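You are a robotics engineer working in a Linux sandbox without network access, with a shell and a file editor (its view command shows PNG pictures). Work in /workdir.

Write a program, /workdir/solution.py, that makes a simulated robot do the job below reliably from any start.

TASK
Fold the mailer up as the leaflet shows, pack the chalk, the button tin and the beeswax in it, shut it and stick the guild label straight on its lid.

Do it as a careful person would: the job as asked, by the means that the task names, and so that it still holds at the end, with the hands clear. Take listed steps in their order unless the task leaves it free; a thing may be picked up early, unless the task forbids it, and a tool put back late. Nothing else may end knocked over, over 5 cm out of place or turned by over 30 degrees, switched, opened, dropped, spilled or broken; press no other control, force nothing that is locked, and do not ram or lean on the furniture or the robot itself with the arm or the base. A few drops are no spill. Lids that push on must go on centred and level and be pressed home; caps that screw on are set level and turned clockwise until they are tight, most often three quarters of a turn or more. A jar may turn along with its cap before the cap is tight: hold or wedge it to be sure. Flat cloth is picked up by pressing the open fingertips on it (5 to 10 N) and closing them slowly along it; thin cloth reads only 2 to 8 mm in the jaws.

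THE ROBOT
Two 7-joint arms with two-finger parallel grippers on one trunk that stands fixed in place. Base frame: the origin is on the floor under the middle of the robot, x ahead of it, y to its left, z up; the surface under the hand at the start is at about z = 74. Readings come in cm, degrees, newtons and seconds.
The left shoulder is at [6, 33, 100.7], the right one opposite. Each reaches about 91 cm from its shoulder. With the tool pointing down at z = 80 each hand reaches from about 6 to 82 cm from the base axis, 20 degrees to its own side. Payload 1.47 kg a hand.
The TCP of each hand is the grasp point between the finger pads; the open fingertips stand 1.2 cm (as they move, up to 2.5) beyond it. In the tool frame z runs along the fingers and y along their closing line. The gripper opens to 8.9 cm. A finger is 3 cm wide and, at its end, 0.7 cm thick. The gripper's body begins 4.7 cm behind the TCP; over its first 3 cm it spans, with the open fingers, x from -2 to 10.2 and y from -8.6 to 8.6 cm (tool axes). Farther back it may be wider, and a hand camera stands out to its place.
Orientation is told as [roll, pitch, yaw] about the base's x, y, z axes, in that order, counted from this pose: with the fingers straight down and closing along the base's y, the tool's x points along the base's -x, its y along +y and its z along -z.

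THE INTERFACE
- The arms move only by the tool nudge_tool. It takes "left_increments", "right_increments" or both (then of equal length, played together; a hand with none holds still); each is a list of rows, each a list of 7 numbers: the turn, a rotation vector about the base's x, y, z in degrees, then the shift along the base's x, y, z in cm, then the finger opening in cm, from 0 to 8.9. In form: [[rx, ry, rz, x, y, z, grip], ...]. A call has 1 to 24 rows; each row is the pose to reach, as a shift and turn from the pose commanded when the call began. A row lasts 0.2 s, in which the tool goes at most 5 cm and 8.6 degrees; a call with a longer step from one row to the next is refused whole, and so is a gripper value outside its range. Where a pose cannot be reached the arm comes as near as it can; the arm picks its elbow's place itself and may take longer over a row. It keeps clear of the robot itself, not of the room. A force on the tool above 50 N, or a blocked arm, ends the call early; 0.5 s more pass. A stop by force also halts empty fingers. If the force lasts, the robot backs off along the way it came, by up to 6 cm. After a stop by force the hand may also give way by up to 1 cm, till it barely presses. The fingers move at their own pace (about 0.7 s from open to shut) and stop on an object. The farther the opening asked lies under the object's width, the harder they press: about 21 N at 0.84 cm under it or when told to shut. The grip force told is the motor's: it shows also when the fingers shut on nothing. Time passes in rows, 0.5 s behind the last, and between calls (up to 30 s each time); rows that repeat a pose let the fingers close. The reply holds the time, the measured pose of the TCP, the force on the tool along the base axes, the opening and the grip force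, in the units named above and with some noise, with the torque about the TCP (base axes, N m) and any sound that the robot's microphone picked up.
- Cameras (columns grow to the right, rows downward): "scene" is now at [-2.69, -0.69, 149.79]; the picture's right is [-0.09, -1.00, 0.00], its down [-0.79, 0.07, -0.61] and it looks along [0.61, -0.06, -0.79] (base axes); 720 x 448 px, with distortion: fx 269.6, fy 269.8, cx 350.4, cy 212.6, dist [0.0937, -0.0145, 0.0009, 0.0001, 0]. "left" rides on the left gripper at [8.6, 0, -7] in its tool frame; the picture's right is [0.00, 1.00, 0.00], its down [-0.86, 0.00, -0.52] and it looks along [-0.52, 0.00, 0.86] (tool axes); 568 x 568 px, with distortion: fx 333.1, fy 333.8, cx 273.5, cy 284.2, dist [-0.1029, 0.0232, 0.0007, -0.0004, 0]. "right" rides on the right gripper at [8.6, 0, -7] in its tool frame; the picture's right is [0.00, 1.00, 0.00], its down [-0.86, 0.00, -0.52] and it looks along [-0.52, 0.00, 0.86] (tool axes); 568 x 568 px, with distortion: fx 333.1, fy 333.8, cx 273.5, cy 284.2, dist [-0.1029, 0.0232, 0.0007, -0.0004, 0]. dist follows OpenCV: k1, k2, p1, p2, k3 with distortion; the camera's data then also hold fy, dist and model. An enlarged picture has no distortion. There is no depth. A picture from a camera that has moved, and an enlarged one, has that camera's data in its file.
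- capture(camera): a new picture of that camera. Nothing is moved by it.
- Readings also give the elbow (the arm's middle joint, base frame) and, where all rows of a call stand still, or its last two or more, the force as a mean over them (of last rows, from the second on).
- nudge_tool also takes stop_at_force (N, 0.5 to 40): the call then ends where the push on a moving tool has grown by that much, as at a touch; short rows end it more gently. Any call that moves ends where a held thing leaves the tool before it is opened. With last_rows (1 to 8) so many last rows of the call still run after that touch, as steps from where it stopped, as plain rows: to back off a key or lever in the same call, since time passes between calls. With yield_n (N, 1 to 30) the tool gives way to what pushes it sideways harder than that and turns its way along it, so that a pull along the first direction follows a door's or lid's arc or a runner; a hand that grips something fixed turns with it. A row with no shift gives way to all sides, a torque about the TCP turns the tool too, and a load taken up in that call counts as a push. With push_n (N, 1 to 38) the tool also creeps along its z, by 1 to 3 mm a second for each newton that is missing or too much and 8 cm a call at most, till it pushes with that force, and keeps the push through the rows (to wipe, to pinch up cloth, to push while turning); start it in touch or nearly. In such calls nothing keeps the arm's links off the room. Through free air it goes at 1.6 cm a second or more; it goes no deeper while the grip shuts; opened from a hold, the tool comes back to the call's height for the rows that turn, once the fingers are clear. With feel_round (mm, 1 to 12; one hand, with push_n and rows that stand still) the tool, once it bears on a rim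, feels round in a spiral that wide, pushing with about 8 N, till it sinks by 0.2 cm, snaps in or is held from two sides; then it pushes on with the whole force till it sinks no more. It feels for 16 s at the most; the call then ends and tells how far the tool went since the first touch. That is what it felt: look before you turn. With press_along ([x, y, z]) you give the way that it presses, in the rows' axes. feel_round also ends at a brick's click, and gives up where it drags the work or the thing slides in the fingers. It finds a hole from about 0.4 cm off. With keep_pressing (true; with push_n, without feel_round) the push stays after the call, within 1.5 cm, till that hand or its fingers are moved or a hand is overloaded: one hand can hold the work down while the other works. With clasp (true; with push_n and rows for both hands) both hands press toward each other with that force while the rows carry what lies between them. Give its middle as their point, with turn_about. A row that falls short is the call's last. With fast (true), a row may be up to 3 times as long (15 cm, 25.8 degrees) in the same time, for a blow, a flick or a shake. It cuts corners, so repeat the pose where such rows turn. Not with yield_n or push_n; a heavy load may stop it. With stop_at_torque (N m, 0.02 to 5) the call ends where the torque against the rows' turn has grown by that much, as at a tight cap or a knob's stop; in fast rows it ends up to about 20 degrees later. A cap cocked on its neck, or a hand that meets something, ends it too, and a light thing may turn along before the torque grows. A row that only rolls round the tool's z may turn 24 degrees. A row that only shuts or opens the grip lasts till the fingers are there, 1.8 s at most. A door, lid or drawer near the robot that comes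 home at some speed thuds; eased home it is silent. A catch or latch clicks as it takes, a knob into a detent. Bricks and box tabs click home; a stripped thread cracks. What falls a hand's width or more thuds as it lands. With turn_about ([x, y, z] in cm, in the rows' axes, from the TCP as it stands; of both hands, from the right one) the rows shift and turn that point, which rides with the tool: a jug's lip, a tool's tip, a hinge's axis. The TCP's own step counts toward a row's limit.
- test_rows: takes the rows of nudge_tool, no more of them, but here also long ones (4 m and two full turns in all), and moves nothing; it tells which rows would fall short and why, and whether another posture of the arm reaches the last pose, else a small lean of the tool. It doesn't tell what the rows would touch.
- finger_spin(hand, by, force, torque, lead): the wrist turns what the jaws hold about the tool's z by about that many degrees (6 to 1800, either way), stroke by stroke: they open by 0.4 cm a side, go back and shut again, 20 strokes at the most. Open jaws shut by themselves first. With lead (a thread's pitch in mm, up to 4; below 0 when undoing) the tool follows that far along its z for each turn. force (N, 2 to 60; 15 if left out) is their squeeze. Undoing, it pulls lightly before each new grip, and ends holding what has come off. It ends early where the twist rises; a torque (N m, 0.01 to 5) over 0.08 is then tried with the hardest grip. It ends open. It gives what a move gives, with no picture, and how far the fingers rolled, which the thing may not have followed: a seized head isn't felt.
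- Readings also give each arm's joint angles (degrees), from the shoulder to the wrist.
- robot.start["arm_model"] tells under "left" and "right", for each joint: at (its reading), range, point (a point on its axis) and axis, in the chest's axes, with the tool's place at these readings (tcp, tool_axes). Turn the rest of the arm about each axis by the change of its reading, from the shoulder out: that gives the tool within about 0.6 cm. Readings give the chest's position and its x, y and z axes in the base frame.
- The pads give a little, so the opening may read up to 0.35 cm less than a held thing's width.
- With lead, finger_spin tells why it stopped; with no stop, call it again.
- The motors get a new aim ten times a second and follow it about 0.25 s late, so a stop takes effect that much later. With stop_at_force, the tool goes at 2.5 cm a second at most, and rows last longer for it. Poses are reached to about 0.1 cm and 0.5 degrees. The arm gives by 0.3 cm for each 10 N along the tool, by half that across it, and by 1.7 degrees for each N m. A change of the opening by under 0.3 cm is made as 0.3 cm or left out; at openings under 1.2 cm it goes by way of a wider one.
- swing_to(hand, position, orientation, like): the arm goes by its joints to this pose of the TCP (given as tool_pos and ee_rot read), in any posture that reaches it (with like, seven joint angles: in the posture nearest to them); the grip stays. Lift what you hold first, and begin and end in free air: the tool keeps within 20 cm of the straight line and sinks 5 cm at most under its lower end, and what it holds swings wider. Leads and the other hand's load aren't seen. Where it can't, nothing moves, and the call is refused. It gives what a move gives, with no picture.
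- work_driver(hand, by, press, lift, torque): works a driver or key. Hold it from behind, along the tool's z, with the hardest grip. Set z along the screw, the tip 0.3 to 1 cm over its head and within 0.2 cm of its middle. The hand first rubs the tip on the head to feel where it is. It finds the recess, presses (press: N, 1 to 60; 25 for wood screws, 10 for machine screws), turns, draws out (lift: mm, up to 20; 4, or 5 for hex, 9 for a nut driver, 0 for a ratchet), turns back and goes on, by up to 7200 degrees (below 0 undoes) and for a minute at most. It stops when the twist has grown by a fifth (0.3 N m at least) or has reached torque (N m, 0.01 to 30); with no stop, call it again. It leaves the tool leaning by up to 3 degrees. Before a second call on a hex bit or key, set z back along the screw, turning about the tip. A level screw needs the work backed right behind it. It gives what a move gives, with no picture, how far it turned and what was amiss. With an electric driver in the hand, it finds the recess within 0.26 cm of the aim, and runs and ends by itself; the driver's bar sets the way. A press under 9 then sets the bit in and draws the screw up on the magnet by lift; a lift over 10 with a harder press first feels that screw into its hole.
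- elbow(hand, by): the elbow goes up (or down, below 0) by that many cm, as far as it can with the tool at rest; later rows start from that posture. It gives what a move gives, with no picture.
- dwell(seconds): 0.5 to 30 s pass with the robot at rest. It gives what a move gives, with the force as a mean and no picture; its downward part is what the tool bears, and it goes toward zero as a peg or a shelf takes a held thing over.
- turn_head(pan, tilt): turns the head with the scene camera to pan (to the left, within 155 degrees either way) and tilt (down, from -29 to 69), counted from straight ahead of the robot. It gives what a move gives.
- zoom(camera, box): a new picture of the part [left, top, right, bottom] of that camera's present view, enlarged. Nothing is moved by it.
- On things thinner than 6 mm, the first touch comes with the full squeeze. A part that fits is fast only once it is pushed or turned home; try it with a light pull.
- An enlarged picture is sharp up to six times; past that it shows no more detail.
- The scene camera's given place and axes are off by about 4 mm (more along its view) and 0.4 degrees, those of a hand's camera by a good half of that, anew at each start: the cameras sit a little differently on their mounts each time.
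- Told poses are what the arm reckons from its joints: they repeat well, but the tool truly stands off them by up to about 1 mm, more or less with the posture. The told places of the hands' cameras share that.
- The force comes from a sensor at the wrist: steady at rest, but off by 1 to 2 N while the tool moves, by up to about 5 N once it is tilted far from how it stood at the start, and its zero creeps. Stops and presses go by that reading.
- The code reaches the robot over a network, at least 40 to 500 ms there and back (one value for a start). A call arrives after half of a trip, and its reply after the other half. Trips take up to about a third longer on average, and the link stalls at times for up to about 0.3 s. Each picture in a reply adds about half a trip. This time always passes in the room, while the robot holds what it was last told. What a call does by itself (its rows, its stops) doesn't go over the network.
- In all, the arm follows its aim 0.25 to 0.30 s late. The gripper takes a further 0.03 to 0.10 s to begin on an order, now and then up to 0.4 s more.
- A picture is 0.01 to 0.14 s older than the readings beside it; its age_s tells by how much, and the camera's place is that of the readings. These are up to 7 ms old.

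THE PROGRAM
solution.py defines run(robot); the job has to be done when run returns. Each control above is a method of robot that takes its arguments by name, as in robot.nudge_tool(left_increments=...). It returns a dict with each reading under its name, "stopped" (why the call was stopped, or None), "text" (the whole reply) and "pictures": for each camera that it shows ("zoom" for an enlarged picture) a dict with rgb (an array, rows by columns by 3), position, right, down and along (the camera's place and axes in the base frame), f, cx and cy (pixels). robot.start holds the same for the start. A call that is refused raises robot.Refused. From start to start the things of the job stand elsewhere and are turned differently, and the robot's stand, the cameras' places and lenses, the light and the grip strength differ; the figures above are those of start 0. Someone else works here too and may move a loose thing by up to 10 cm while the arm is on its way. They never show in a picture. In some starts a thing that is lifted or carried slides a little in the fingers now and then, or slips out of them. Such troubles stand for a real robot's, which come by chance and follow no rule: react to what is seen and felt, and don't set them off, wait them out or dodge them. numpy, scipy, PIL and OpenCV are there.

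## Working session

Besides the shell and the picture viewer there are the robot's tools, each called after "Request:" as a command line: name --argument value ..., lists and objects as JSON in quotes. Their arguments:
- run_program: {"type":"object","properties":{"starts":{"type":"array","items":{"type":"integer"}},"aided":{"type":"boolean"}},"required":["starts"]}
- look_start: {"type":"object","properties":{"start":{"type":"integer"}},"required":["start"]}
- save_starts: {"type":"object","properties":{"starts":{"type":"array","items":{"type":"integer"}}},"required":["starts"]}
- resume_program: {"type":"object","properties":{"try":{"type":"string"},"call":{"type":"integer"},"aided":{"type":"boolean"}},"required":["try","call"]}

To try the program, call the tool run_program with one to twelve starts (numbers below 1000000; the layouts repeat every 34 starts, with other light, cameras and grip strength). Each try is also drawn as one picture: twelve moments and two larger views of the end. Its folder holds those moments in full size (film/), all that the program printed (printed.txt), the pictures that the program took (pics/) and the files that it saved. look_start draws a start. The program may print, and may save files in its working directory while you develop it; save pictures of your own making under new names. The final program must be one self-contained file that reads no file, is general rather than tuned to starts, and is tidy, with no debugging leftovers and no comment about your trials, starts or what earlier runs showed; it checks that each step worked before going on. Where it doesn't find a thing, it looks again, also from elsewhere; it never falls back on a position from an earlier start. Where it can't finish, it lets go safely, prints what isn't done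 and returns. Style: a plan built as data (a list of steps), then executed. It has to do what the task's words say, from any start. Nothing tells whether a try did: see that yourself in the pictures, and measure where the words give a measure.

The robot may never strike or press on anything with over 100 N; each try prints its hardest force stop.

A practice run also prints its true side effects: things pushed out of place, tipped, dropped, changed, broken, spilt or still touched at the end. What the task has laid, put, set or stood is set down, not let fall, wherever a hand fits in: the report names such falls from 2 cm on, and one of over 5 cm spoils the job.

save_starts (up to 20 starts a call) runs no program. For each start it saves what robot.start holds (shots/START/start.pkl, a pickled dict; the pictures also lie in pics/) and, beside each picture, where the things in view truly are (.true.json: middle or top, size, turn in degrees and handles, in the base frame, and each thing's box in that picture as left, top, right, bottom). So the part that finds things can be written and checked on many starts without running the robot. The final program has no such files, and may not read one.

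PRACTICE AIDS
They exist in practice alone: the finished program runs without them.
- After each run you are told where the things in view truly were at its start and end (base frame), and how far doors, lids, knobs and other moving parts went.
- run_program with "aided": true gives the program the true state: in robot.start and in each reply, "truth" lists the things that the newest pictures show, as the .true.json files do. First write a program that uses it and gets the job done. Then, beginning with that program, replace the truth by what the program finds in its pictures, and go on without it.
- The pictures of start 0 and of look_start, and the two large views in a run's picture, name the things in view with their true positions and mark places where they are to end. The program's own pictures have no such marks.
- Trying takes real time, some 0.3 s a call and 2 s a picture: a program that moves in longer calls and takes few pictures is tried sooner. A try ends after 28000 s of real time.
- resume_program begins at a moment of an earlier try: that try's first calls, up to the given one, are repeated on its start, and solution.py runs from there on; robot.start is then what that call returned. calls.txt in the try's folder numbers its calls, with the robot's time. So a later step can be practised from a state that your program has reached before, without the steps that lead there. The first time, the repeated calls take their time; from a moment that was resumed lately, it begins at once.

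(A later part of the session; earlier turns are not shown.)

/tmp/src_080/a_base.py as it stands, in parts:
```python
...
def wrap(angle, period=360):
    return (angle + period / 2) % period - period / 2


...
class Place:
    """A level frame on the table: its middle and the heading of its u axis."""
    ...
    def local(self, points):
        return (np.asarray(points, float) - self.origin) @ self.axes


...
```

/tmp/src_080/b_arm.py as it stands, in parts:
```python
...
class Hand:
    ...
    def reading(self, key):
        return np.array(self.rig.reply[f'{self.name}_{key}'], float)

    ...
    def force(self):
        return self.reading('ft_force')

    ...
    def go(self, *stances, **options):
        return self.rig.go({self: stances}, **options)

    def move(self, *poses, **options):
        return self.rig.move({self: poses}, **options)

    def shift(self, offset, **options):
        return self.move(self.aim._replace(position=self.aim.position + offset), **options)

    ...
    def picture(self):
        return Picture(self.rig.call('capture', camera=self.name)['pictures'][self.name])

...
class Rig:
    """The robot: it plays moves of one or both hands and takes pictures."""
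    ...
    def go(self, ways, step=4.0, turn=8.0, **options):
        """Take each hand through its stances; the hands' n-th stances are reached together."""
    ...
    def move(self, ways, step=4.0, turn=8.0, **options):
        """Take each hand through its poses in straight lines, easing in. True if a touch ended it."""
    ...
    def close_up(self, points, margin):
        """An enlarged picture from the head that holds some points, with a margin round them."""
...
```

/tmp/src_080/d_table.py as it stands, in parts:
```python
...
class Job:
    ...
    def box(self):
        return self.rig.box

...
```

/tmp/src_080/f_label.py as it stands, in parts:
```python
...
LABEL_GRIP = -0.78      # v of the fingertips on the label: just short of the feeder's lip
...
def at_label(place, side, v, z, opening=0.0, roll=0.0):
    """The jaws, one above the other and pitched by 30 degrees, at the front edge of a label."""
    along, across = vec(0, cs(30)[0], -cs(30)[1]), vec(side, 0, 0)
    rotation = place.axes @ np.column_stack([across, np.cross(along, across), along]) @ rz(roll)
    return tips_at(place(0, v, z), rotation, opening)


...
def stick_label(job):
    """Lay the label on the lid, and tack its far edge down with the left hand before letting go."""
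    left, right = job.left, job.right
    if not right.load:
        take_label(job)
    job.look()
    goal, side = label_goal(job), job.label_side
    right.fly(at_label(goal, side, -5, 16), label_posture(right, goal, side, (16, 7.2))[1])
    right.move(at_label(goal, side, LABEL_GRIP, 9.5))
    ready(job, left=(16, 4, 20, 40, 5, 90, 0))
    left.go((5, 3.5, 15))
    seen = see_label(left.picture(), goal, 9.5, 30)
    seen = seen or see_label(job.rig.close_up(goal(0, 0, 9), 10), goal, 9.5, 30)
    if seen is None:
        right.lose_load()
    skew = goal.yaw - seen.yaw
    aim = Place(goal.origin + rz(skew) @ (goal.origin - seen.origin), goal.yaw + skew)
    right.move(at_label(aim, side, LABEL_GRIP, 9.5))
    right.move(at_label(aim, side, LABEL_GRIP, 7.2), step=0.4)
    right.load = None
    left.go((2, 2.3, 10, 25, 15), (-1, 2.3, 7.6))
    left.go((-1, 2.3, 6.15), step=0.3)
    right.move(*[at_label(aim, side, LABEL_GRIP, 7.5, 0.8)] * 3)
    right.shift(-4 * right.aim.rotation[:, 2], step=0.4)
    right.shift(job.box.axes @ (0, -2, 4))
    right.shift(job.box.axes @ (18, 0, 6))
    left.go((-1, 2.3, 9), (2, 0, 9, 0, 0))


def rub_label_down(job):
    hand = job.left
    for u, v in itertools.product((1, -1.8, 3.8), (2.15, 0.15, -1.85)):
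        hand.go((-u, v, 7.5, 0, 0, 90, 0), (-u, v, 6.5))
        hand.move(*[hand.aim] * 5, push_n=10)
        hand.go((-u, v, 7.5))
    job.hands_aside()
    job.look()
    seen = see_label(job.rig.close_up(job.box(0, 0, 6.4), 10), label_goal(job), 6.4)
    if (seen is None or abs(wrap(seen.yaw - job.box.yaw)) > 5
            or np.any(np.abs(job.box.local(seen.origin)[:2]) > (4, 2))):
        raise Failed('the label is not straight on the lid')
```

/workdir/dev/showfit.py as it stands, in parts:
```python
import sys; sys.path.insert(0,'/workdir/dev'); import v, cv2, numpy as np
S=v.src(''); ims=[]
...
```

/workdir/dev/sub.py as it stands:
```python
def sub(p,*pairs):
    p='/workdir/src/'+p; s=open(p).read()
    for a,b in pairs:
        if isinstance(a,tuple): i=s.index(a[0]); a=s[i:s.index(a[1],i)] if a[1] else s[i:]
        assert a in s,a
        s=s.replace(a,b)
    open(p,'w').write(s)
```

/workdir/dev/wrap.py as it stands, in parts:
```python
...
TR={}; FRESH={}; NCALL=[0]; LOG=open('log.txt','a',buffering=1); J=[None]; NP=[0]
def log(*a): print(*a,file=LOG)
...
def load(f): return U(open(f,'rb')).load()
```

```bash
cd /workdir && dev/lg 080_start146 18 18 | cut -c1-150 | head -36;  dev/lg 080_start148 18 18 | cut -c1-150 | head -34; ls runs/080_start148/ runs/080_start148/film | head -120 | tr '\n' ' '
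```

```text
== 18 press the label down call 384
385 t725 rub_label_down:3 l(-1.04,2.15,6.53) w0.00
386 t727 rub_label_down:4 l(-1.07,2.22,6.26) F(3,-4,11) w0.00
387 t728 rub_label_down:5 l(-0.89,1.97,6.92) w0.00
388 t729 rub_label_down:3 l(-1.04,0.18,6.51) w0.00
389 t730 rub_label_down:4 l(-1.12,0.31,6.17) F(1,-2,9) w0.00
390 t732 rub_label_down:5 l(-0.93,0.08,6.96) w0.00
391 t733 rub_label_down:3 l(-0.92,-1.86,6.51) w0.00
392 t734 rub_label_down:4 l(-1.02,-1.80,6.06) F(3,-4,11) w0.00
393 t735 rub_label_down:5 l(-0.94,-1.92,6.99) w0.00
394 t737 rub_label_down:3 l(1.75,2.14,6.52) w0.00
395 t738 rub_label_down:4 l(1.66,2.25,6.23) F(2,-2,10) w0.00
396 t740 rub_label_down:5 l(1.95,2.06,6.89) w0.00
397 t741 rub_label_down:3 l(1.80,0.09,6.52) w0.00
398 t742 rub_label_down:4 l(1.68,0.25,6.16) F(2,-3,11) w0.00
399 t743 rub_label_down:5 l(1.89,0.04,6.84) w0.00
400 t745 rub_label_down:3 l(1.80,-1.88,6.54) w0.00
401 t746 rub_label_down:4 l(1.75,-1.79,6.06) F(3,-2,10) w0.00
402 t747 rub_label_down:5 l(1.91,-1.92,6.94) w0.00
403 t749 rub_label_down:3 l(-3.88,2.16,6.64) w0.00
404 t751 rub_label_down:4 l(-3.91,2.21,6.24) F(3,-3,11) w0.00
405 t752 rub_label_down:5 l(-3.74,2.06,6.87) w0.00
406 t753 rub_label_down:3 l(-3.80,0.19,6.55) w0.00
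407 t755 rub_label_down:4 l(-3.87,0.25,6.17) F(2,-2,10) w0.00
408 t756 rub_label_down:5 l(-3.73,0.01,6.86) w0.00
409 t757 rub_label_down:3 l(-3.76,-1.83,6.53) w0.00
410 t759 rub_label_down:4 l(-3.85,-1.73,6.06) F(3,-4,11) w0.00
411 t760 rub_label_down:5 l(-3.77,-1.94,6.93) w0.00
412 t761 retreat:4 l(-3.72,-1.93,13.97) w0.00
413 t764 sw hands_aside:6 l(42.00,-11.57,28.57) w0.00
414 t765 retreat:4 r(18.69,-6.09,19.47) w0.80 J4!7
415 t769 sw hands_aside:6 r(45.97,-9.55,28.50) w0.80
 see mailer: err [-0.17 -0. ] 0.3 [44.73 1.1 ] -91.7 {'lid': 90} misfit 0.0 |
 see held label: err [-0.28 -0. ] 0.2 [80.0, 80.4] box yaw -91.7 label -96.8 [ 0.52 -0.39 0. ]
 !! TROUBLE the label is not straight on the lid
 !! TROUBLE the label is not straight on the lid
== 18 press the label down call 389
390 t713 rub_label_down:3 l(-1.07,2.13,6.56) F(-1,0,1) w0.00
391 t715 rub_label_down:4 l(-1.09,2.19,6.20) F(2,-3,10) w0.00
392 t716 rub_label_down:5 l(-0.92,2.07,6.86) F(0,0,1) w0.00
393 t717 rub_label_down:3 l(-1.01,0.19,6.53) w0.00
394 t719 rub_label_down:4 l(-1.10,0.26,6.17) F(2,-2,11) w0.00
395 t720 rub_label_down:5 l(-0.85,0.06,6.88) F(-1,0,0) w0.00
396 t721 rub_label_down:3 l(-1.08,-1.82,6.55) F(0,0,1) w0.00
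397 t723 rub_label_down:4 l(-1.12,-1.77,6.10) F(2,-2,11) w0.00
398 t724 rub_label_down:5 l(-0.91,-1.98,6.90) F(-1,0,0) w0.00
399 t725 rub_label_down:3 l(1.80,2.27,6.56) F(0,0,1) w0.00
400 t727 rub_label_down:4 l(1.80,2.29,6.20) F(2,-3,11) w0.00
401 t728 rub_label_down:5 l(1.83,2.08,6.91) w0.00
402 t729 rub_label_down:3 l(1.80,0.14,6.54) F(0,0,1) w0.00
403 t731 rub_label_down:4 l(1.71,0.24,6.16) F(2,-2,11) w0.00
404 t732 rub_label_down:5 l(1.87,0.02,6.97) w0.00
405 t733 rub_label_down:3 l(1.81,-1.85,6.45) F(0,0,1) w0.00
406 t734 rub_label_down:4 l(1.76,-1.78,6.06) F(2,-3,10) w0.00
407 t736 rub_label_down:5 l(1.82,-1.91,6.97) w0.00
408 t737 rub_label_down:3 l(-3.84,2.16,6.51) F(-1,0,0) w0.00
409 t739 rub_label_down:4 l(-3.85,2.18,6.20) F(1,-2,10) w0.00
410 t740 rub_label_down:5 l(-3.71,2.06,6.85) F(-1,0,1) w0.00
411 t741 rub_label_down:3 l(-3.80,0.17,6.60) F(-1,0,1) w0.00
412 t743 rub_label_down:4 l(-3.88,0.26,6.17) F(1,-2,10) w0.00
413 t744 rub_label_down:5 l(-3.65,0.09,6.92) F(-1,0,0) w0.00
414 t745 rub_label_down:3 l(-3.83,-1.95,6.47) F(-1,0,0) w0.00
415 t746 rub_label_down:4 l(-3.90,-1.84,6.08) F(2,-3,10) w0.00
416 t748 rub_label_down:5 l(-3.70,-1.94,6.87) F(-1,0,0) w0.00
417 t749 retreat:4 l(-3.74,-1.92,14.06) w0.00
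418 t752 sw hands_aside:6 l(42.97,-10.51,28.54) F(-1,0,0) w0.00
419 t753 retreat:4 r(18.68,-6.38,19.49) F(3,-3,-1) w0.80
420 t757 sw hands_aside:6 r(44.79,-17.26,28.55) F(1,0,0) w0.80
 see mailer: err [-0.05 0.05] 0.8 [48.15 1.65] -85.2 {'lid': 90} misfit 0.0 |
 see held label: err [-0.42 0.02] -1.2 [79.9, 81.3] box yaw -85.2 label -70.2 [ 0.71 -2.74 0. ]
runs/080_start148/: calls.txt film film.png log.txt p011_calibrate.pkl p012_calibrate.pkl p017_overview.pkl p018_overview.pkl p022_pick_up.pkl p035_pick_up.pkl p046_pick_up.pkl p057_overview.pkl p063_fit.pkl p072_overview.pkl p076_fit.pkl p081_fit.pkl p082_fit.pkl p083_fit.pkl p097_fit.pkl p118_fit.pkl p131_fit.pkl p139_fit.pkl p151_fit.pkl p157_fit.pkl p176_fit.pkl p184_fit.pkl p196_fit.pkl p201_fit.pkl p231_fit.pkl p232_lies_inside.pkl p236_pick_up.pkl p241_fit.pkl p247_fit.pkl p248_lies_inside.pkl p249_lies_inside.pkl p253_pick_up.pkl p258_fit.pkl p264_fit.pkl p265_lies_inside.pkl p266_lies_inside.pkl p270_pick_up.pkl p275_fit.pkl p281_fit.pkl p282_lies_inside.pkl p288_fit.pkl p298_fit.pkl p300_fit.pkl p308_fit.pkl p320_fit.pkl p328_fit.pkl p334_fit.pkl p342_fit.pkl p347_overview.pkl p348_face_label.pkl p351_face_label.pkl p371_fit.pkl p380_stick_label.pkl p421_fit.pkl p422_rub_label_down.pkl p423_fit.pkl p453_fit.pkl p454_rub_label_down.pkl pics printed.txt solution.py state0.pkl state1.pkl state10.pkl state11.pkl state12.pkl state13.pkl state14.pkl state15.pkl state16.pkl state17.pkl state18.pkl state2.pkl state3.pkl state4.pkl state5.pkl state6.pkl state7.pkl state8.pkl state9.pkl  runs/080_start148/film: 00_0s.png 01_33s.png 02_71s.png 03_93s.png 04_135s.png 05_193s.png 06_268s.png 07_371s.png 08_511s.png 09_600s.png 10_702s.png 11_803s.png 
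```

```bash
cd /workdir && python3 - <<'E'
import pickle,cv2,numpy as np,glob
ims=[]
for f in ['runs/080_start148/p380_stick_label.pkl','runs/080_start148/p422_rub_label_down.pkl']+sorted(glob.glob('runs/080_start146/p*_stick_label.pkl'))[:1]+sorted(glob.glob('runs/080_start146/p*_rub_label_down.pkl'))[:1]:
    d=pickle.load(open(f,'rb')); im=cv2.imdecode(d['rgb'],1)[...,::-1]; ims.append(cv2.resize(im,(int(im.shape[1]*420/im.shape[0]),420)))
w=max(ims[0].shape[1]+ims[1].shape[1],ims[2].shape[1]+ims[3].shape[1])
rows=[np.hstack([ims[i],ims[i+1]]) for i in (0,2)]
rows=[np.pad(r,((0,0),(0,w-r.shape[1]),(0,0))) for r in rows]
cv2.imwrite('/tmp/s.png',np.vstack(rows))
E
```

```text
(no output)
```

View /tmp/s.png

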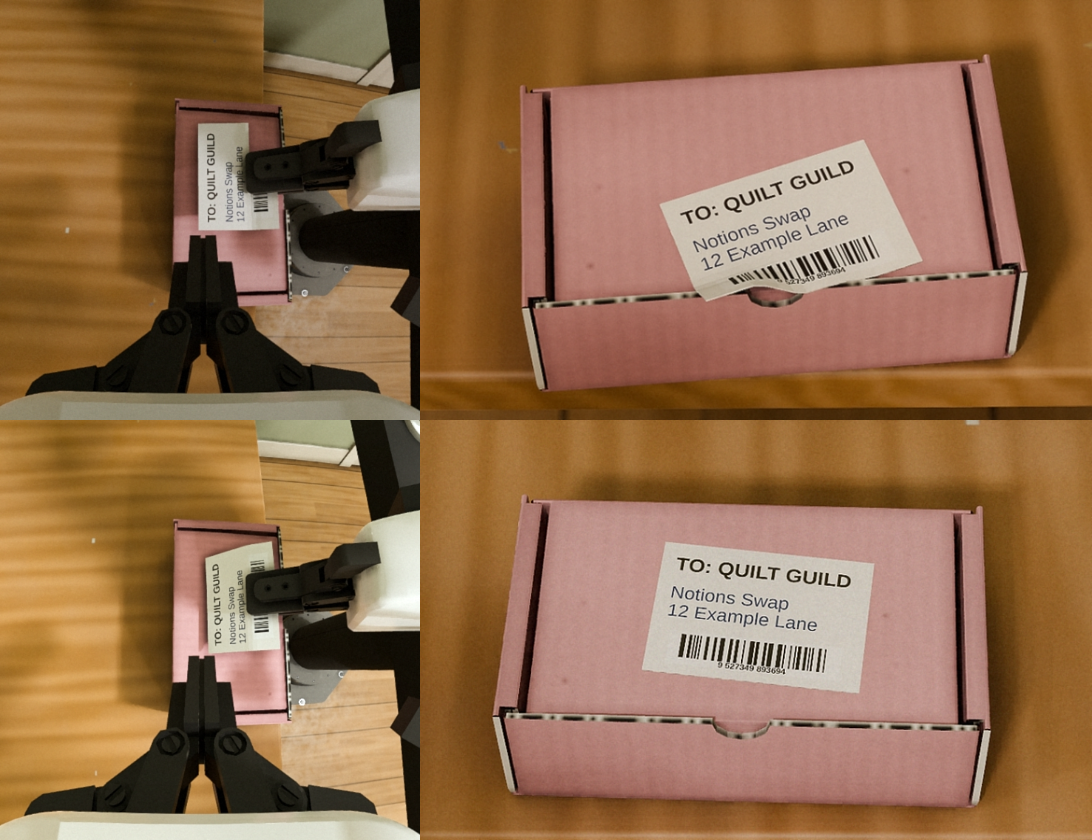

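```bash
cd /workdir && grep -h "stick_label:18\|see held" runs/07[4-9]*/log.txt runs/080*/log.txt | sed 's/see held label: err \[[^]]*\] *[-0-9.]* //; s/^[0-9]* t[0-9]* nu stick_label:18//' | awk '{printf "%s", $0; if ($0 ~ /\[(79|80)\.[0-9], 8[01]\./) print ""}' | sed 's/box yaw//g; s/label//g; s/ 0\. *\]/]/g; s/  */ /g' | cut -c1-150 | head -50; grep -h -A3 "fold_front_wall:24" runs/080*/log.txt | grep ":26\|:24" | cut -c1-110 | head -24
```

```text
 [80.9, 84.8] -88.1 -87.0 [1.12 0.7 ] r(0.76,-4.69,9.55) F(1,0,-1) w0.81 bw=91 fw=89 llw=91 lwt=93 lid=92 rbe=90 riw=88 rlw=90 rwt=91 tf=88 [80.0, 80.
 [81.4, 84.7] -89.2 -88.0 [ 1.37 -0.06 ] r(0.56,-3.88,9.49) F(0,2,-0) w0.81 bw=91 fw=89 llw=90 lwt=92 lid=92 rbe=90 riw=88 rlw=91 rwt=91 tf=88 [80.0, 
 [81.3, 84.6] -87.6 -84.8 [1.43 0.16] r(0.31,-4.12,9.52) F(-2,1,-1) w0.81 bw=91 fw=89 lbe=90 liw=86 llw=89 lwt=93 lid=92 rbe=90 riw=88 rlw=89 rwt=91 t
 [81.3, 84.6] -91.6 -92.9 [0.9 0.15] r(1.17,-4.16,9.52) F(0,0,2) w0.80 bw=91 fw=89 liw=87 llw=91 lwt=92 lid=92 riw=89 rlw=91 rwt=91 tf=88 [80.0, 80.4]
 [81.2, 84.7] -88.0 -86.5 [ 1.19 -0.08 ] r(0.79,-0.37,7.21) F(0,-0,0) w0.03 bw=91 fw=89 llw=89 lwt=93 lid=90 rfe=89 riw=88 rlw=89 row=90 rwt=91 tf=90 
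 [81.1, 84.5] -89.2 -87.4 [1.02 0.1 ] r(0.97,-0.62,7.21) F(3,-1,0) w0.03 bw=91 fw=89 llw=89 lwt=86 lid=91 rfe=89 riw=88 rlw=90 row=90 rwt=91 tf=89 [80
 [81.3, 84.7] -87.3 -87.3 [1.3 0.14] r(0.70,-0.57,7.20) F(-0,-1,0) w0.04 bw=91 fw=89 liw=86 llw=91 lwt=93 lid=91 rfe=89 riw=88 rlw=91 row=90 rwt=91 tf
 [82.3, 84.2] -89.9 -89.9 [1.15 0.95] r(0.87,-1.46,7.21) F(-0,-0,0) w0.04 bw=91 fw=89 lfe=89 llw=90 lwt=92 lid=90 rfe=89 riw=88 rlw=89 row=90 rwt=91 t
 [81.0, 84.5] -91.8 -89.3 [1.55 0.32] r(0.41,-0.74,7.19) F(1,1,1) w0.03 bw=91 fw=89 llw=93 lwt=92 lid=92 rfe=89 riw=89 rlw=92 row=90 rwt=90 tf=88 [80.
 [81.4, 84.7] -90.1 -88.8 [1.05 0.08] r(0.95,-0.52,7.21) F(-0,0,0) w0.03 bw=91 fw=89 llw=89 lwt=93 lid=92 rfe=89 riw=88 rlw=90 row=90 rwt=91 tf=88 [80
 [81.2, 84.7] -88.9 -89.6 [1.63 0.26] r(0.35,-0.69,7.27) F(-0,0,0) w0.05 bw=91 fw=89 llw=90 lwt=93 lid=91 rfe=89 riw=88 rlw=90 row=90 rwt=91 tf=89 [80
 [81.9, 84.5] -93.4 -94.5 [1.18 0.41] r(0.86,-0.93,7.19) F(-0,-0,-0) w0.03 bw=91 fw=89 llw=89 lwt=93 lid=91 rfe=89 riw=88 rlw=89 row=90 rwt=91 tf=88 [
 [81.1, 84.5] -87.8 -90.0 [0.91 0.5 ] r(1.12,-0.98,7.18) F(0,1,2) w0.03 bw=91 fw=89 llw=90 lwt=88 lid=90 rbe=90 rfe=89 riw=88 rlw=89 row=90 rwt=91 tf=
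 [81.2, 84.6] -85.2 -84.3 [1.14 0.04] r(0.86,-0.48,7.19) F(1,-0,1) w0.04 bw=91 fw=89 llw=90 lwt=92 lid=91 rfe=89 riw=88 rlw=89 row=90 rwt=91 tf=89 [80
 [81.4, 84.7] -93.7 -91.4 [1.19 0.31] r(0.72,-0.76,7.19) F(-0,0,0) w0.05 bw=91 fw=89 llw=90 lwt=88 lid=90 rfe=89 riw=88 rlw=89 row=90 rwt=91 tf=89 [80
 [81.5, 84.6] -88.9 -88.1 [1.27 0.09] r(0.69,-0.58,7.23) F(1,-0,0) w0.03 bw=91 fw=89 llw=90 lwt=93 lid=90 rfe=89 riw=89 rlw=90 row=90 rwt=91 tf=89 [80
 [82.2, 84.6] -90.1 -91.0 [0.9 0.55] r(1.15,-1.03,7.21) F(1,0,-1) w0.05 bw=91 fw=89 lfe=89 llw=90 lwt=93 lid=90 rfe=89 riw=88 rlw=90 row=90 rwt=91 tf=
 [81.4, 84.7] -86.8 -85.3 [1.67 0.11] r(0.24,-0.57,7.18) F(-0,1,0) w0.05 bw=91 fw=89 liw=86 llw=90 lwt=93 lid=91 rfe=89 riw=88 rlw=91 rwt=92 tf=88 [80
 [81.4, 84.7] -93.2 -90.8 [1.15 0.18] r(0.80,-0.66,7.18) F(-0,0,0) w0.05 bw=91 fw=89 llw=90 lwt=93 lid=91 rfe=89 riw=89 rlw=90 row=90 rwt=91 tf=88 [80
 [80.9, 84.7] -91.5 -85.9 [1.56 0.86] r(0.30,-1.26,7.20) F(-0,-1,0) w0.03 bw=91 fw=89 lfe=89 llw=90 lwt=93 lid=91 rfe=89 riw=88 rlw=90 rwt=91 tf=89 [8
 [81.3, 84.7] -89.4 -87.6 [1.33 0.17] r(0.64,-0.62,7.20) F(1,1,0) w0.04 bw=91 fw=89 llw=91 lwt=93 lid=91 rfe=89 riw=88 rlw=91 row=90 rwt=91 tf=89 [80.
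 [81.3, 84.7] -82.5 -83.6 [0.92 0.14] r(1.07,-0.66,7.18) F(0,-0,0) w0.03 bw=91 fw=89 llw=92 lid=90 rfe=89 riw=88 rlw=90 row=90 rwt=91 tf=90 [80.0, 80.
 [81.5, 84.7] -80.5 -81.3 [ 0.89 -0.03 ] r(1.10,-0.43,7.20) F(0,-1,0) w0.04 bw=91 fw=89 llw=90 lwt=93 lid=90 rfe=89 riw=88 rlw=89 row=90 rwt=91 tf=90 
 [81.1, 84.7] -95.1 -94.1 [1.41 0.34] r(0.54,-0.84,7.23) F(-1,-1,-0) w0.03 bw=91 fw=89 llw=89 lwt=93 lid=90 rfe=89 riw=88 rlw=90 row=90 rwt=91 tf=89 [
 [81.2, 84.7] -93.1 -91.0 [1.41 0.47] r(0.55,-0.92,7.23) F(-3,1,1) w0.04 bw=91 fw=89 lfe=89 llw=91 lwt=93 lid=91 rfe=89 riw=88 rlw=92 row=90 rwt=91 tf
 [81.3, 84.5] -87.3 -87.3 [ 0.77 -0.04 ] r(1.19,-0.46,7.14) F(-1,-0,-2) w0.03 bw=91 fw=89 lwt=93 lid=92 rfe=89 riw=88 rlw=90 row=90 rwt=91 tf=88 [80.0
 [81.3, 84.6] -86.6 -86.4 [ 1.19 -0.06 ] r(0.87,-0.38,7.20) F(-0,0,1) w0.03 bw=91 fw=89 llw=92 lwt=93 lid=91 rfe=89 riw=88 rlw=90 row=90 rwt=91 tf=89 
 [80.9, 84.6] -86.6 -88.3 [0.92 0.51] r(1.13,-0.92,7.21) F(1,-0,-1) w0.04 bw=91 fw=89 llw=89 lwt=93 lid=92 rfe=89 riw=88 rlw=90 row=90 rwt=92 tf=88 [8
 [81.1, 84.7] -87.6 -84.9 [1.15 0.19] r(0.77,-0.66,7.23) F(-0,1,0) w0.05 bw=91 fw=89 llw=92 lwt=93 lid=91 rfe=89 riw=89 rlw=92 row=90 rwt=91 tf=88 [80
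 [81.2, 84.6] -86.2 -86.0 [0.88 0.16] r(1.12,-0.67,7.16) F(0,1,-0) w0.04 bw=91 fw=89 llw=91 lwt=93 lid=91 rfe=89 riw=88 rlw=92 row=90 rwt=91 tf=89 [80
 [81.5, 84.7] -92.1 -90.4 [1.11 0.55] r(0.85,-1.00,7.18) F(1,-0,0) w0.05 bw=91 fw=89 llw=90 lwt=93 lid=90 rfe=89 riw=88 rlw=89 row=90 rwt=92 tf=89 [80
 [82.5, 88.5] -87.8 -81.1 [ 2.24 -0.25 ] [81.2, 84.6] -85.2 -86.3 [0.77 0.07] r(1.22,-0.54,7.22) F(1,0,1) w0.03 bw=91 fw=89 llw=91 lwt=93 lid=92 rfe=8
 [81.6, 84.6] -88.3 -87.9 [1.1 0.15] r(0.89,-0.64,7.21) F(-0,1,1) w0.03 bw=91 fw=89 llw=89 lwt=93 lid=91 rfe=89 riw=88 rlw=89 row=90 rwt=91 tf=89 [80.
 [81.6, 84.7] -88.0 -87.3 [1.49 0.56] r(0.49,-1.05,7.19) F(0,1,0) w0.04 bw=91 fw=89 llw=89 lwt=93 lid=90 rfe=89 riw=88 rlw=89 row=90 rwt=91 tf=89 [80.
 [81.3, 84.7] -90.9 -88.1 [1.05 0.4 ] r(0.87,-0.85,7.22) F(-1,-0,-0) w0.04 bw=91 fw=89 lwt=93 lid=91 rfe=89 riw=88 rlw=89 row=90 rwt=91 tf=89 [80.0, 8
 [81.4, 84.6] -87.8 -87.5 [0.97 0.08] r(1.06,-0.51,7.23) F(-1,2,-0) w0.04 bw=91 fw=89 llw=90 lwt=93 lid=92 rfe=89 riw=88 rlw=89 row=90 rwt=91 tf=88 [8
 [80.9, 84.5] -88.8 -89.5 [0.86 0.65] r(1.06,-1.14,7.19) F(1,-0,-0) w0.04 bw=91 fw=89 lfe=89 llw=90 lwt=92 lid=92 rfe=89 riw=88 rlw=91 row=90 rwt=91 t
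 [81.1, 84.6] -87.4 -88.1 [1. 0.6] r(1.04,-1.09,7.19) F(1,-1,0) w0.03 bw=91 fw=89 lwt=93 lid=91 rfe=89 riw=88 rlw=89 row=90 rwt=91 tf=88 [80.0, 80.4] 
 [81.4, 84.7] -92.0 -90.7 [1.22 0.23] r(0.74,-0.70,7.17) F(0,0,-0) w0.03 bw=91 fw=89 llw=90 lwt=93 lid=91 rfe=89 riw=88 rlw=90 row=90 rwt=91 tf=89 [80
 [81.4, 84.7] -93.2 -93.9 [1.1 0.16] r(0.91,-0.66,7.23) F(1,-0,-1) w0.04 bw=91 fw=89 liw=86 llw=89 lwt=93 lid=91 rfe=89 riw=89 rlw=89 row=90 rwt=90 tf
 [81.4, 84.7] -89.2 -89.6 [1.2 0.35] r(0.74,-0.85,7.21) F(0,0,-0) w0.04 bw=91 fw=89 lfe=89 llw=90 lwt=93 lid=91 rfe=89 riw=87 rlw=91 row=90 rwt=92 tf=
 [81.4, 84.7] -84.8 -81.7 [ 1.1 -0.11 ] r(0.93,-0.31,7.21) F(-2,-2,2) w0.03 bw=91 fw=89 lwt=93 lid=91 rfe=89 riw=88 rlw=93 row=90 rwt=92 tf=89 [80.0, 
 [80.9, 84.6] -86.0 -86.0 [ 0.72 -0.23 ] r(1.28,-0.26,7.27) F(-0,-0,1) w0.03 bw=91 fw=89 liw=86 llw=89 lwt=93 lid=90 rfe=89 riw=88 rlw=89 row=90 rwt=9
 [81.0, 84.7] -91.3 -89.4 [1.17 0.15] r(0.79,-0.60,7.22) F(-1,0,0) w0.03 bw=91 fw=89 llw=89 lwt=93 lid=91 rfe=89 riw=89 rlw=90 row=90 rwt=91 tf=89 [80
 [80.0, 80.4] -91.6 -96.7 [ 0.54 -0.41 ]
 [81.0, 84.8] -89.6 -82.9 [1.35 0.57] r(0.47,-1.00,7.17) F(-0,-1,0) w0.04 bw=91 fw=89 lfe=89 llw=90 lwt=93 lid=91 rfe=89 riw=88 rlw=90 rwt=91 tf=89 [8
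 [81.6, 84.6] -85.6 -84.7 [1.22 0.43] r(0.24,-0.93,7.85) F(-1,-4,8) w0.05 bw=91 fw=89 lfe=89 llw=90 lwt=93 lid=92 rfe=89 riw=88 rlw=89 rwt=92 tf=88 [7
 [79.9, 81.3] -84.8 -69.8 [ 0.67 -2.68 ]
 [81.4, 84.7] -87.4 -85.5 [ 1.28 -0.21 ] r(0.79,-0.22,7.15) F(-0,1,0) w0.04 bw=91 fw=89 llw=92 lwt=93 lid=91 rfe=89 riw=88 rlw=89 row=90 rwt=91 tf=88 
73 t132 nu fold_front_wall:24  l(-3.05,1.46,1.13) F(6,-8,27) w4.12 
75 t137 nu fold_front_wall:26  r(4.01,-10.58,0.47) F(-1,-1,-4) w0.00 bw=2 fw=24
87 t175 nu fold_front_wall:24  l(-3.06,1.47,1.04) F(6,-7,27) w4.22 
89 t180 nu fold_front_wall:26  r(4.07,-10.59,0.44) F(0,-3,-4) w0.00 fw=26
94 t184 nu fold_front_wall:24  l(-3.08,1.42,1.02) F(5,-7,26) w4.20 
96 t190 nu fold_front_wall:26  r(4.06,-10.59,0.39) F(1,-3,-3) w0.00 fw=27
89 t190 nu fold_front_wall:24  l(-3.17,1.48,1.05) F(5,-7,26) w4.20 
91 t195 nu fold_front_wall:26  r(4.10,-10.57,0.41) F(1,-3,-3) w0.00 fw=27
83 t158 nu fold_front_wall:24  l(-3.08,1.48,1.01) F(7,-8,27) w4.21 
85 t164 nu fold_front_wall:26  r(4.03,-10.55,0.45) F(0,-2,-4) w0.00 fw=27
86 t176 nu fold_front_wall:24  l(-3.14,1.46,1.06) F(7,-8,27) w4.20 
88 t182 nu fold_front_wall:26  r(4.03,-10.57,0.44) F(-0,-1,-4) w0.00 fw=27
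63 t150 nu fold_front_wall:24  l(-3.11,1.39,1.04) F(5,-7,26) w4.16 
65 t155 nu fold_front_wall:26  r(4.01,-10.66,0.42) F(0,-4,-3) w0.00 fw=26
78 t154 nu fold_front_wall:24  l(-3.07,1.50,1.06) F(7,-8,27) w4.22 
80 t158 nu fold_front_wall:26  r(4.04,-10.88,-3.43) F(-0,-0,0) w0.00  >> stopped in row 4 (left hand): the for
124 t230 nu fold_front_wall:24  l(-3.19,1.42,1.06) F(5,-7,26) w4.15 
126 t234 nu fold_front_wall:26  r(4.04,-10.57,0.40) F(-0,-3,-3) w0.00 fw=28
87 t176 nu fold_front_wall:24  l(-3.12,1.45,1.01) F(7,-7,26) w4.20 
89 t181 nu fold_front_wall:26  r(4.03,-10.58,0.46) F(-0,-2,-4) w0.00 fw=29
87 t167 nu fold_front_wall:24  l(-3.05,1.48,1.01) F(6,-6,26) w4.12 
89 t172 nu fold_front_wall:26  r(3.99,-10.56,0.46) F(1,-3,-4) w0.00 fw=28
88 t165 nu fold_front_wall:24  l(-3.07,1.47,1.04) F(5,-9,25) w4.12 
90 t170 nu fold_front_wall:26  r(4.07,-10.53,0.40) F(2,-4,-4) w0.00 fw=28
```

```bash
cd /workdir && cat > dev/lab.py <<'E'
SHOT=[]
def labstate(tag=''):
    t=TR.get('guild label'); m=TR.get('mailer'); B=Place(m['centre'],m['yaw']); j=J[0]
    log(f"      LAB {tag} {B.local(t['centre'])[:2].round(2)} yaw {wrap(t['yaw']-m['yaw']):.0f} z {t.get('foot_top_z')} box {m['centre'][:2]} {m['yaw']} Fr {(j.right.force@B.axes).round(1)} Tr {(j.right.reading('wrist_torque')@B.axes).round(2)}")
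_call2=Rig.call
def call2(self,control,**k):
    r=_call2(self,control,**k); f=sys._getframe(1); names=[]
    while f: names.append((f.f_code.co_name,f.f_lineno-f.f_code.co_firstlineno)); f=f.f_back
    ln=dict(names).get('stick_label')
    if control=='nudge_tool' and ln and ln>10:
        labstate()
        if PICS and len(SHOT)<PICS:
            j=J[0]; a=j.left.picture().rgb; b=j.rig.close_up(j.box(0,-2,6),11).rgb
            SHOT.append(np.vstack([cv2.resize(a[100:460,150:510],(360,360)),cv2.resize(b,(360,300))])); cv2.imwrite('shots.png',np.hstack(SHOT)[...,::-1])
    return r
Rig.call=call2
PICS=0
def after(job): labstate('END')
E
dev/mk dev/lab.py 'PICS=6' 'STOP=18' 'RESUME="/workdir/runs/080_start148/state17.pkl"'; grep -n "^37[0-3]\|^ *37[0-3]" runs/080_start148/calls.txt | cut -c1-100
```

```text
built
370:370 679.5 s nudge_tool
371:371 679.7 s zoom
372:372 683.0 s swing_to
373:373 684.6 s swing_to
```

Request:
resume_program --try "runs/080_start148" --call 370 --aided true

```text
start 148: the program ran to its end; ended at 716 s after 33 calls; force stops 0; side effects: none; picture: runs/081_start148/film.png
truly, at the start (base frame, cm): mailer middle [56.9, -1.2, 74.1], turned -97.0 degrees; chalk middle [78.1, 15.3, 74.8], turned 148.0 degrees; mailer inside top [57.3, -1.2, 74.3], turned -97.0 degrees; button tin middle [74.0, 23.1, 74.8], turned 103.0 degrees; beeswax middle [56.1, 33.0, 74.8], turned 159.0 degrees; guild label middle [60.8, -34.6, 81.6], turned -83.0 degrees; mailer left inner wall middle [59.1, 17.8, 74.1], turned to -0.0 degrees (shut 90.0, open 0.0); mailer left front ear middle [50.2, 11.0, 74.1], turned to -0.0 degrees (shut 90.0, open 0.0); mailer left wall top middle [58.8, 14.5, 74.1], turned to -0.0 degrees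 (shut 90.0, open 0.0); mailer left outer wall middle [58.4, 11.2, 74.1], turned to -0.0 degrees (shut 90.0, open 0.0); mailer left back ear middle [66.2, 9.1, 74.1], turned to 0.0 degrees (shut 90.0, open 0.0); mailer right front ear middle [47.6, -11.4, 74.1], turned to -0.0 degrees (shut 90.0, open 0.0); mailer front wall middle [48.8, -0.2, 74.1], turned to 0.0 degrees (shut 90.0, open 0.0); mailer right wall top middle [55.1, -16.8, 74.1], turned to -0.0 degrees (shut 90.0, open 0.0); mailer right outer wall middle [55.5, -13.5, 74.1], turned to -0.0 degrees (shut 90.0, open 0.0); mailer right inner wall middle [54.7, -20.1, 74.1], turned to -0.0 degrees (shut 90.0, open 0.0)
truly, at the end (base frame, cm): mailer middle [47.7, 1.7, 74.1], turned -86.0 degrees; guild label middle [47.5, 1.1, 80.2], turned -93.0 degrees; mailer lid middle [47.7, 1.7, 80.0], turned to 91.5 degrees (shut 90.0, open 0.0); mailer left wall top middle [47.1, 10.7, 80.2], turned to 93.2 degrees (shut 90.0, open 0.0); mailer left lid wing middle [47.2, 9.9, 77.8], turned to 89.5 degrees (shut 90.0, open 0.0); mailer back wall middle [52.7, 2.1, 77.2], turned to 91.2 degrees (shut 90.0, open 0.0); mailer tuck flap middle [42.8, 1.4, 77.1], turned to 88.1 degrees (shut 90.0, open 0.0); mailer front wall middle [42.5, 1.4, 77.2], turned to 89.2 degrees (shut 90.0, open 0.0); mailer left inner wall middle [47.1, 10.3, 77.2], turned to 86.1 degrees (shut 90.0, open 0.0); mailer left outer wall middle [47.0, 11.1, 77.2], turned to 89.6 degrees (shut 90.0, open 0.0); mailer left front ear middle [44.1, 10.5, 77.1], turned to 89.4 degrees (shut 90.0, open 0.0); mailer right wall top middle [48.2, -7.3, 80.2], turned to 91.4 degrees (shut 90.0, open 0.0); mailer right lid wing middle [48.3, -6.5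, 77.8], turned to 89.0 degrees (shut 90.0, open 0.0); mailer right inner wall middle [48.2, -6.9, 77.3], turned to 88.0 degrees (shut 90.0, open 0.0); mailer right outer wall middle [48.3, -7.6, 77.2], turned to 89.5 degrees (shut 90.0, open 0.0); mailer right front ear middle [45.3, -7.5, 77.1], turned to 89.4 degrees (shut 90.0, open 0.0)
truly, parts that move: mailer left inner wall turns from 90 (shut) to 0 (open) degrees: -0 at the start, -0 to 108.8 on the way, 86.1 at the end; mailer left front ear turns from 90 (shut) to 0 (open) degrees: -0 at the start, -27.9 to 153.4 on the way, 89.4 at the end; mailer left wall top turns from 90 (shut) to 0 (open) degrees: -0 at the start, -0 to 99 on the way, 93.2 at the end; mailer left outer wall turns from 90 (shut) to 0 (open) degrees: -0 at the start, -0 to 90.4 on the way, 89.6 at the end; mailer left back ear turns from 90 (shut) to 0 (open) degrees: 0 at the start, -22.3 to 149.2 on the way, 89.5 at the end; mailer right front ear turns from 90 (shut) to 0 (open) degrees: -0 at the start, -27.9 to 141.2 on the way, 89.4 at the end; mailer front wall turns from 90 (shut) to 0 (open) degrees: 0 at the start, 0 to 147 on the way, 89.2 at the end; mailer right wall top turns from 90 (shut) to 0 (open) degrees: -0 at the start, -0 to 93.9 on the way, 91.4 at the end
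done; call 401
```

```bash
cd /workdir; grep -v "^==" runs/081_start148/log.txt | sed 's/ [a-z]*=-*[0-9]*//g' | cut -c1-150 | tail -22
```

```text
378 t692 nu call2:1  l(15.96,3.97,20.00) F(0,1,-0) w0.00
379 t694 nu call2:1  l(4.95,3.52,14.99) F(0,2,-0) w0.00
  see held label: err [ 0.   -0.09] 1.1 [81.3, 84.7] box yaw -85.6 label -83.9 [1.17 0.04 0.  ]
381 t695 nu call2:1  r(0.83,-0.49,9.53) F(2,-2,-1) w0.05
      LAB  [0.91 0.14] yaw -1 z [81.3, 84.7] box [47.8, 2.0] -86.0 Fr [ 2.  -2.3 -1. ] Tr [0.3  0.16 0.27]
384 t698 nu call2:1  r(0.82,-0.49,7.24) F(2,-3,0) w0.05
      LAB  [0.93 0.34] yaw -1 z [80.2, 82.4] box [47.8, 2.0] -86.0 Fr [ 2.  -2.9  0.2] Tr [0.24 0.15 0.25]
387 t701 nu call2:1  l(-1.07,2.31,7.63) F(-1,0,0) w0.00
      LAB  [0.93 0.34] yaw -1 z [80.2, 82.3] box [47.8, 2.0] -86.0 Fr [ 2.4 -2.5 -0.8] Tr [0.29 0.18 0.32]
390 t703 nu call2:1  l(-1.03,2.37,6.93) F(3,-5,15) w0.00
      LAB  [0.83 0.44] yaw -1 z [80.2, 82.3] box [47.8, 1.9] -86.0 Fr [ 1.8 -0.7 -1.6] Tr [ 0.26 -0.08  0.26]
393 t706 nu call2:1  r(0.85,-0.35,7.52) F(1,3,-4) w0.80
      LAB  [0.83 0.44] yaw -1 z [80.2, 82.9] box [47.8, 1.9] -86.0 Fr [ 1.3  2.6 -3.8] Tr [0.34 0.12 0.37]
396 t709 nu call2:1  r(0.69,-4.04,9.48) F(2,-2,-1) w0.80
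      LAB  [ 0.68 -0.25] yaw -7 z [80.2, 80.6] box [47.7, 1.7] -86.0 Fr [ 2.5 -2.  -1.1] Tr [0.28 0.19 0.32]
399 t711 nu call2:1  r(0.70,-6.05,13.50) F(2,-2,-2) w0.80
      LAB  [ 0.68 -0.25] yaw -7 z [80.2, 80.6] box [47.7, 1.7] -86.0 Fr [ 1.9 -2.2 -1.6] Tr [0.38 0.15 0.24]
400 t714 nu call2:1  r(18.73,-5.97,19.51) F(2,-2,-1) w0.80
      LAB  [ 0.68 -0.25] yaw -7 z [80.2, 80.6] box [47.7, 1.7] -86.0 Fr [ 2.1 -2.  -0.9] Tr [0.25 0.17 0.27]
401 t715 nu call2:1  l(2.03,0.01,9.00) F(-0,-0,1) w0.00
      LAB  [ 0.58 -0.24] yaw -7 z [80.0, 80.4] box [47.7, 1.7] -86.0 Fr [ 2.1 -2.4 -1.2] Tr [0.32 0.18 0.28]
      LAB END [ 0.58 -0.24] yaw -7 z [80.0, 80.4] box [47.7, 1.7] -86.0 Fr [ 2.1 -2.4 -1.2] Tr [0.32 0.18 0.28]
```

View /workdir/runs/081_start148/shots.png

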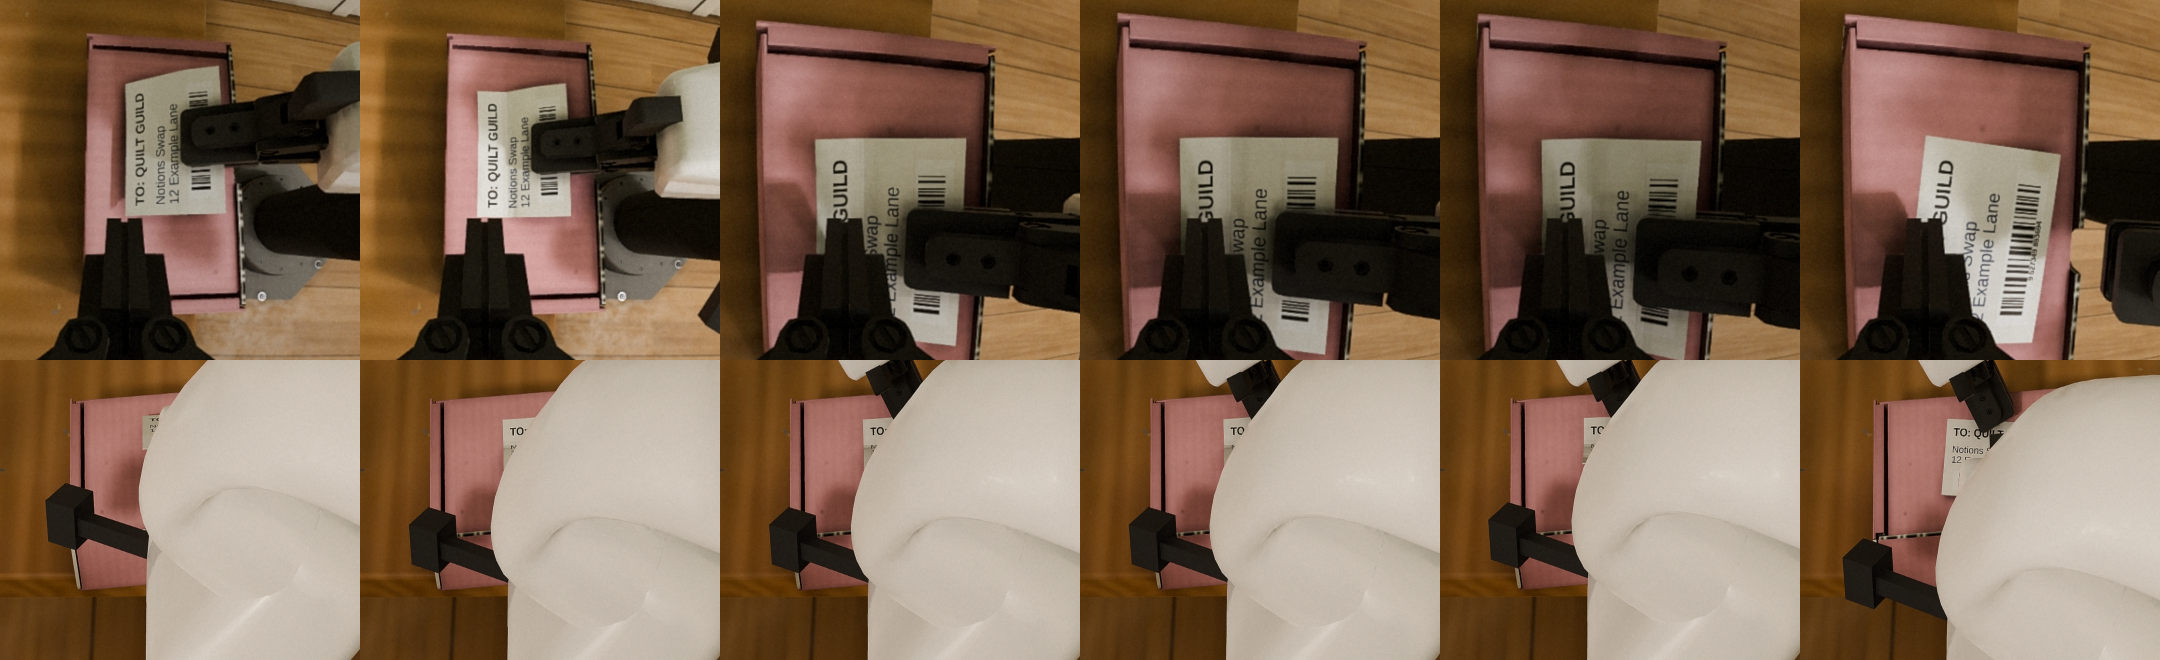

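```bash
cd /workdir && cat > /tmp/ed3.py <<'E'
import sys; sys.path.insert(0,'/workdir/dev')
from sub import sub
sub('f_label.py',
 (("    right.move(at_label(aim, side, LABEL_GRIP, 9.5))", "def rub_label_down"),
'''    right.move(at_label(aim, side, LABEL_GRIP + 0.4, 9.5))
    right.move(at_label(aim, side, LABEL_GRIP + 0.4, 8.1), at_label(aim, side, LABEL_GRIP, 7.2), step=0.4)
    right.load = None
    u, v, _ = job.box.local(aim(0, 1.4))
    left.go((2, v + 2.5, 11, 10, 35), (-u, v + 0.4, 8.2, 0), (-u, v, 7.4))
    left.go((-u, v, 5.75), step=0.3)
    right.move(*[at_label(aim, side, LABEL_GRIP, 7.5, 0.8)] * 3)
    right.shift(-4 * right.aim.rotation[:, 2], step=0.4)
    right.shift(job.box.axes @ (0, -2, 4))
    right.shift(job.box.axes @ (18, 0, 6))
    left.go((-u, v, 9), (2, 0, 9, 0, 0))


'''))
E
python3 /tmp/ed3.py && dev/dryall 16 19 "range(0,34,3)"; cat /tmp/dry.txt | sed 's/:[0-9]*//' | grep -v bench | sort | uniq -c | sort -rn | head -20
```

```text
     12    stick_label hh(1.6, 'back', 'pad')
     12    stick_label hh(1.3, 'pad', 'pad')
     12    stick_label hh(1.3, 'back', 'pad')
      1 
```

```bash
cd /workdir && dev/mk dev/lab.py 'PICS=0' 'STOP=18' 'RESUME="/workdir/runs/080_start148/state17.pkl"'
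```

```text
built
```

Request:
resume_program --try "runs/080_start148" --call 370 --aided true

```text
start 148: the program ran to its end; ended at 734 s after 36 calls; force stops 1, the hardest at 50 N; side effects: swap label is still touched; picture: runs/082_start148/film.png
truly, at the start (base frame, cm): mailer middle [56.9, -1.2, 74.1], turned -97.0 degrees; chalk middle [78.1, 15.3, 74.8], turned 148.0 degrees; mailer inside top [57.3, -1.2, 74.3], turned -97.0 degrees; button tin middle [74.0, 23.1, 74.8], turned 103.0 degrees; beeswax middle [56.1, 33.0, 74.8], turned 159.0 degrees; guild label middle [60.8, -34.6, 81.6], turned -83.0 degrees; mailer left inner wall middle [59.1, 17.8, 74.1], turned to -0.0 degrees (shut 90.0, open 0.0); mailer left front ear middle [50.2, 11.0, 74.1], turned to -0.0 degrees (shut 90.0, open 0.0); mailer left wall top middle [58.8, 14.5, 74.1], turned to -0.0 degrees (shut 90.0, open 0.0); mailer left outer wall middle [58.4, 11.2, 74.1], turned to -0.0 degrees (shut 90.0, open 0.0); mailer left back ear middle [66.2, 9.1, 74.1], turned to 0.0 degrees (shut 90.0, open 0.0); mailer right front ear middle [47.6, -11.4, 74.1], turned to -0.0 degrees (shut 90.0, open 0.0); mailer front wall middle [48.8, -0.2, 74.1], turned to 0.0 degrees (shut 90.0, open 0.0); mailer right wall top middle [55.1, -16.8, 74.1], turned to -0.0 degrees (shut 90.0, open 0.0); mailer right outer wall middle [55.5, -13.5, 74.1], turned to -0.0 degrees (shut 90.0, open 0.0); mailer right inner wall middle [54.7, -20.1, 74.1], turned to -0.0 degrees (shut 90.0, open 0.0)
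truly, at the end (base frame, cm): guild label middle [33.8, -44.9, 101.3], turned -103.0 degrees; mailer left wall top middle [47.5, 10.9, 80.2], turned to 93.1 degrees (shut 90.0, open 0.0); label feeder middle [66.0, -34.0, 77.7], turned -83.0 degrees
truly, parts that move: mailer left inner wall turns from 90 (shut) to 0 (open) degrees: -0 at the start, -0 to 86.2 on the way, 86.2 at the end; mailer left front ear turns from 90 (shut) to 0 (open) degrees: -0 at the start, -0 to 89.4 on the way, 89.4 at the end; mailer left wall top turns from 90 (shut) to 0 (open) degrees: -0 at the start, -0 to 93.3 on the way, 93.1 at the end; mailer left outer wall turns from 90 (shut) to 0 (open) degrees: -0 at the start, -0 to 89.6 on the way, 89.6 at the end; mailer left back ear turns from 90 (shut) to 0 (open) degrees: 0 at the start, 0 to 0 on the way, 0 at the end; mailer right front ear turns from 90 (shut) to 0 (open) degrees: -0 at the start, -0 to 89.4 on the way, 89.4 at the end; mailer front wall turns from 90 (shut) to 0 (open) degrees: 0 at the start, 0 to 89.3 on the way, 89.2 at the end; mailer right wall top turns from 90 (shut) to 0 (open) degrees: -0 at the start, -0 to 91.6 on the way, 91.4 at the end
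Trouble on trying to stick the label on the lid: stopped in row 2 (left hand): the force on the tool passed its limit at 50 N (the readings are from after the stop); the commanded pose is now the measured one
Trouble on trying to stick the label on the lid: the label is out of reach
Trouble on trying to stick the label on the lid: the label is out of reach
FAILED at 17 stick the label on the lid call 404
```

```bash
cd /workdir; grep -v "^==" runs/082_start148/log.txt | sed 's/ [a-z]*=-*[0-9]*//g; s/ Tr.*//' | cut -c1-150 | tail -20
```

```text
  !! TROUBLE stopped in row 2 (left hand): the force on the tool passed its limit at 50 N (the readings are from 
391 t712 nu call2:1  r(0.81,-0.32,7.65) F(2,-2,2) w2.80
392 t714 nu call2:1  r(0.64,-6.51,10.97) F(2,-2,-1) w2.80
393 t715 nu call2:1  r(0.66,-6.53,14.01) F(3,-3,-1) w2.80
394 t718 nu call2:1  r(25.45,-8.39,14.01) F(2,-2,-1) w2.80 J4!7
  see mailer: err [-0.02 -0.02] 0.4 [48.08  1.88] -85.6 {'lid': 90} misfit 0.0 |
396 t719 nu call2:1  l(21.63,6.97,13.99) F(-2,-2,0) w3.00
397 t722 sw call2:1  l(43.10,-10.85,28.49) F(-1,0,1) w3.00
398 t723 nu call2:1  r(25.29,-8.68,13.99) F(2,-2,-1) w2.80 J4!7
399 t728 sw call2:1  r(44.67,-17.55,28.49) F(1,-1,-0) w2.80
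  see label: err [50.7 44.4] 18.0
  see label: err [50.  53.7] 80.8
  !! TROUBLE the label is out of reach
  !! TROUBLE the label is out of reach
  see mailer: err [-0.05 -0.02] 0.2 [48.05  1.88] -85.8 {'lid': 90} misfit 0.0 |
  see label: err [50.65 44.5 ] 18.8
  see label: err [50.   53.82] 80.0
  !! TROUBLE the label is out of reach
  !! TROUBLE the label is out of reach
      LAB END [ 45.69 -17.53] yaw -17 z [97.6, 105.1] box [48.1, 1.9] -86.0 Fr [ 0.8 -0.8 -0.5]
```

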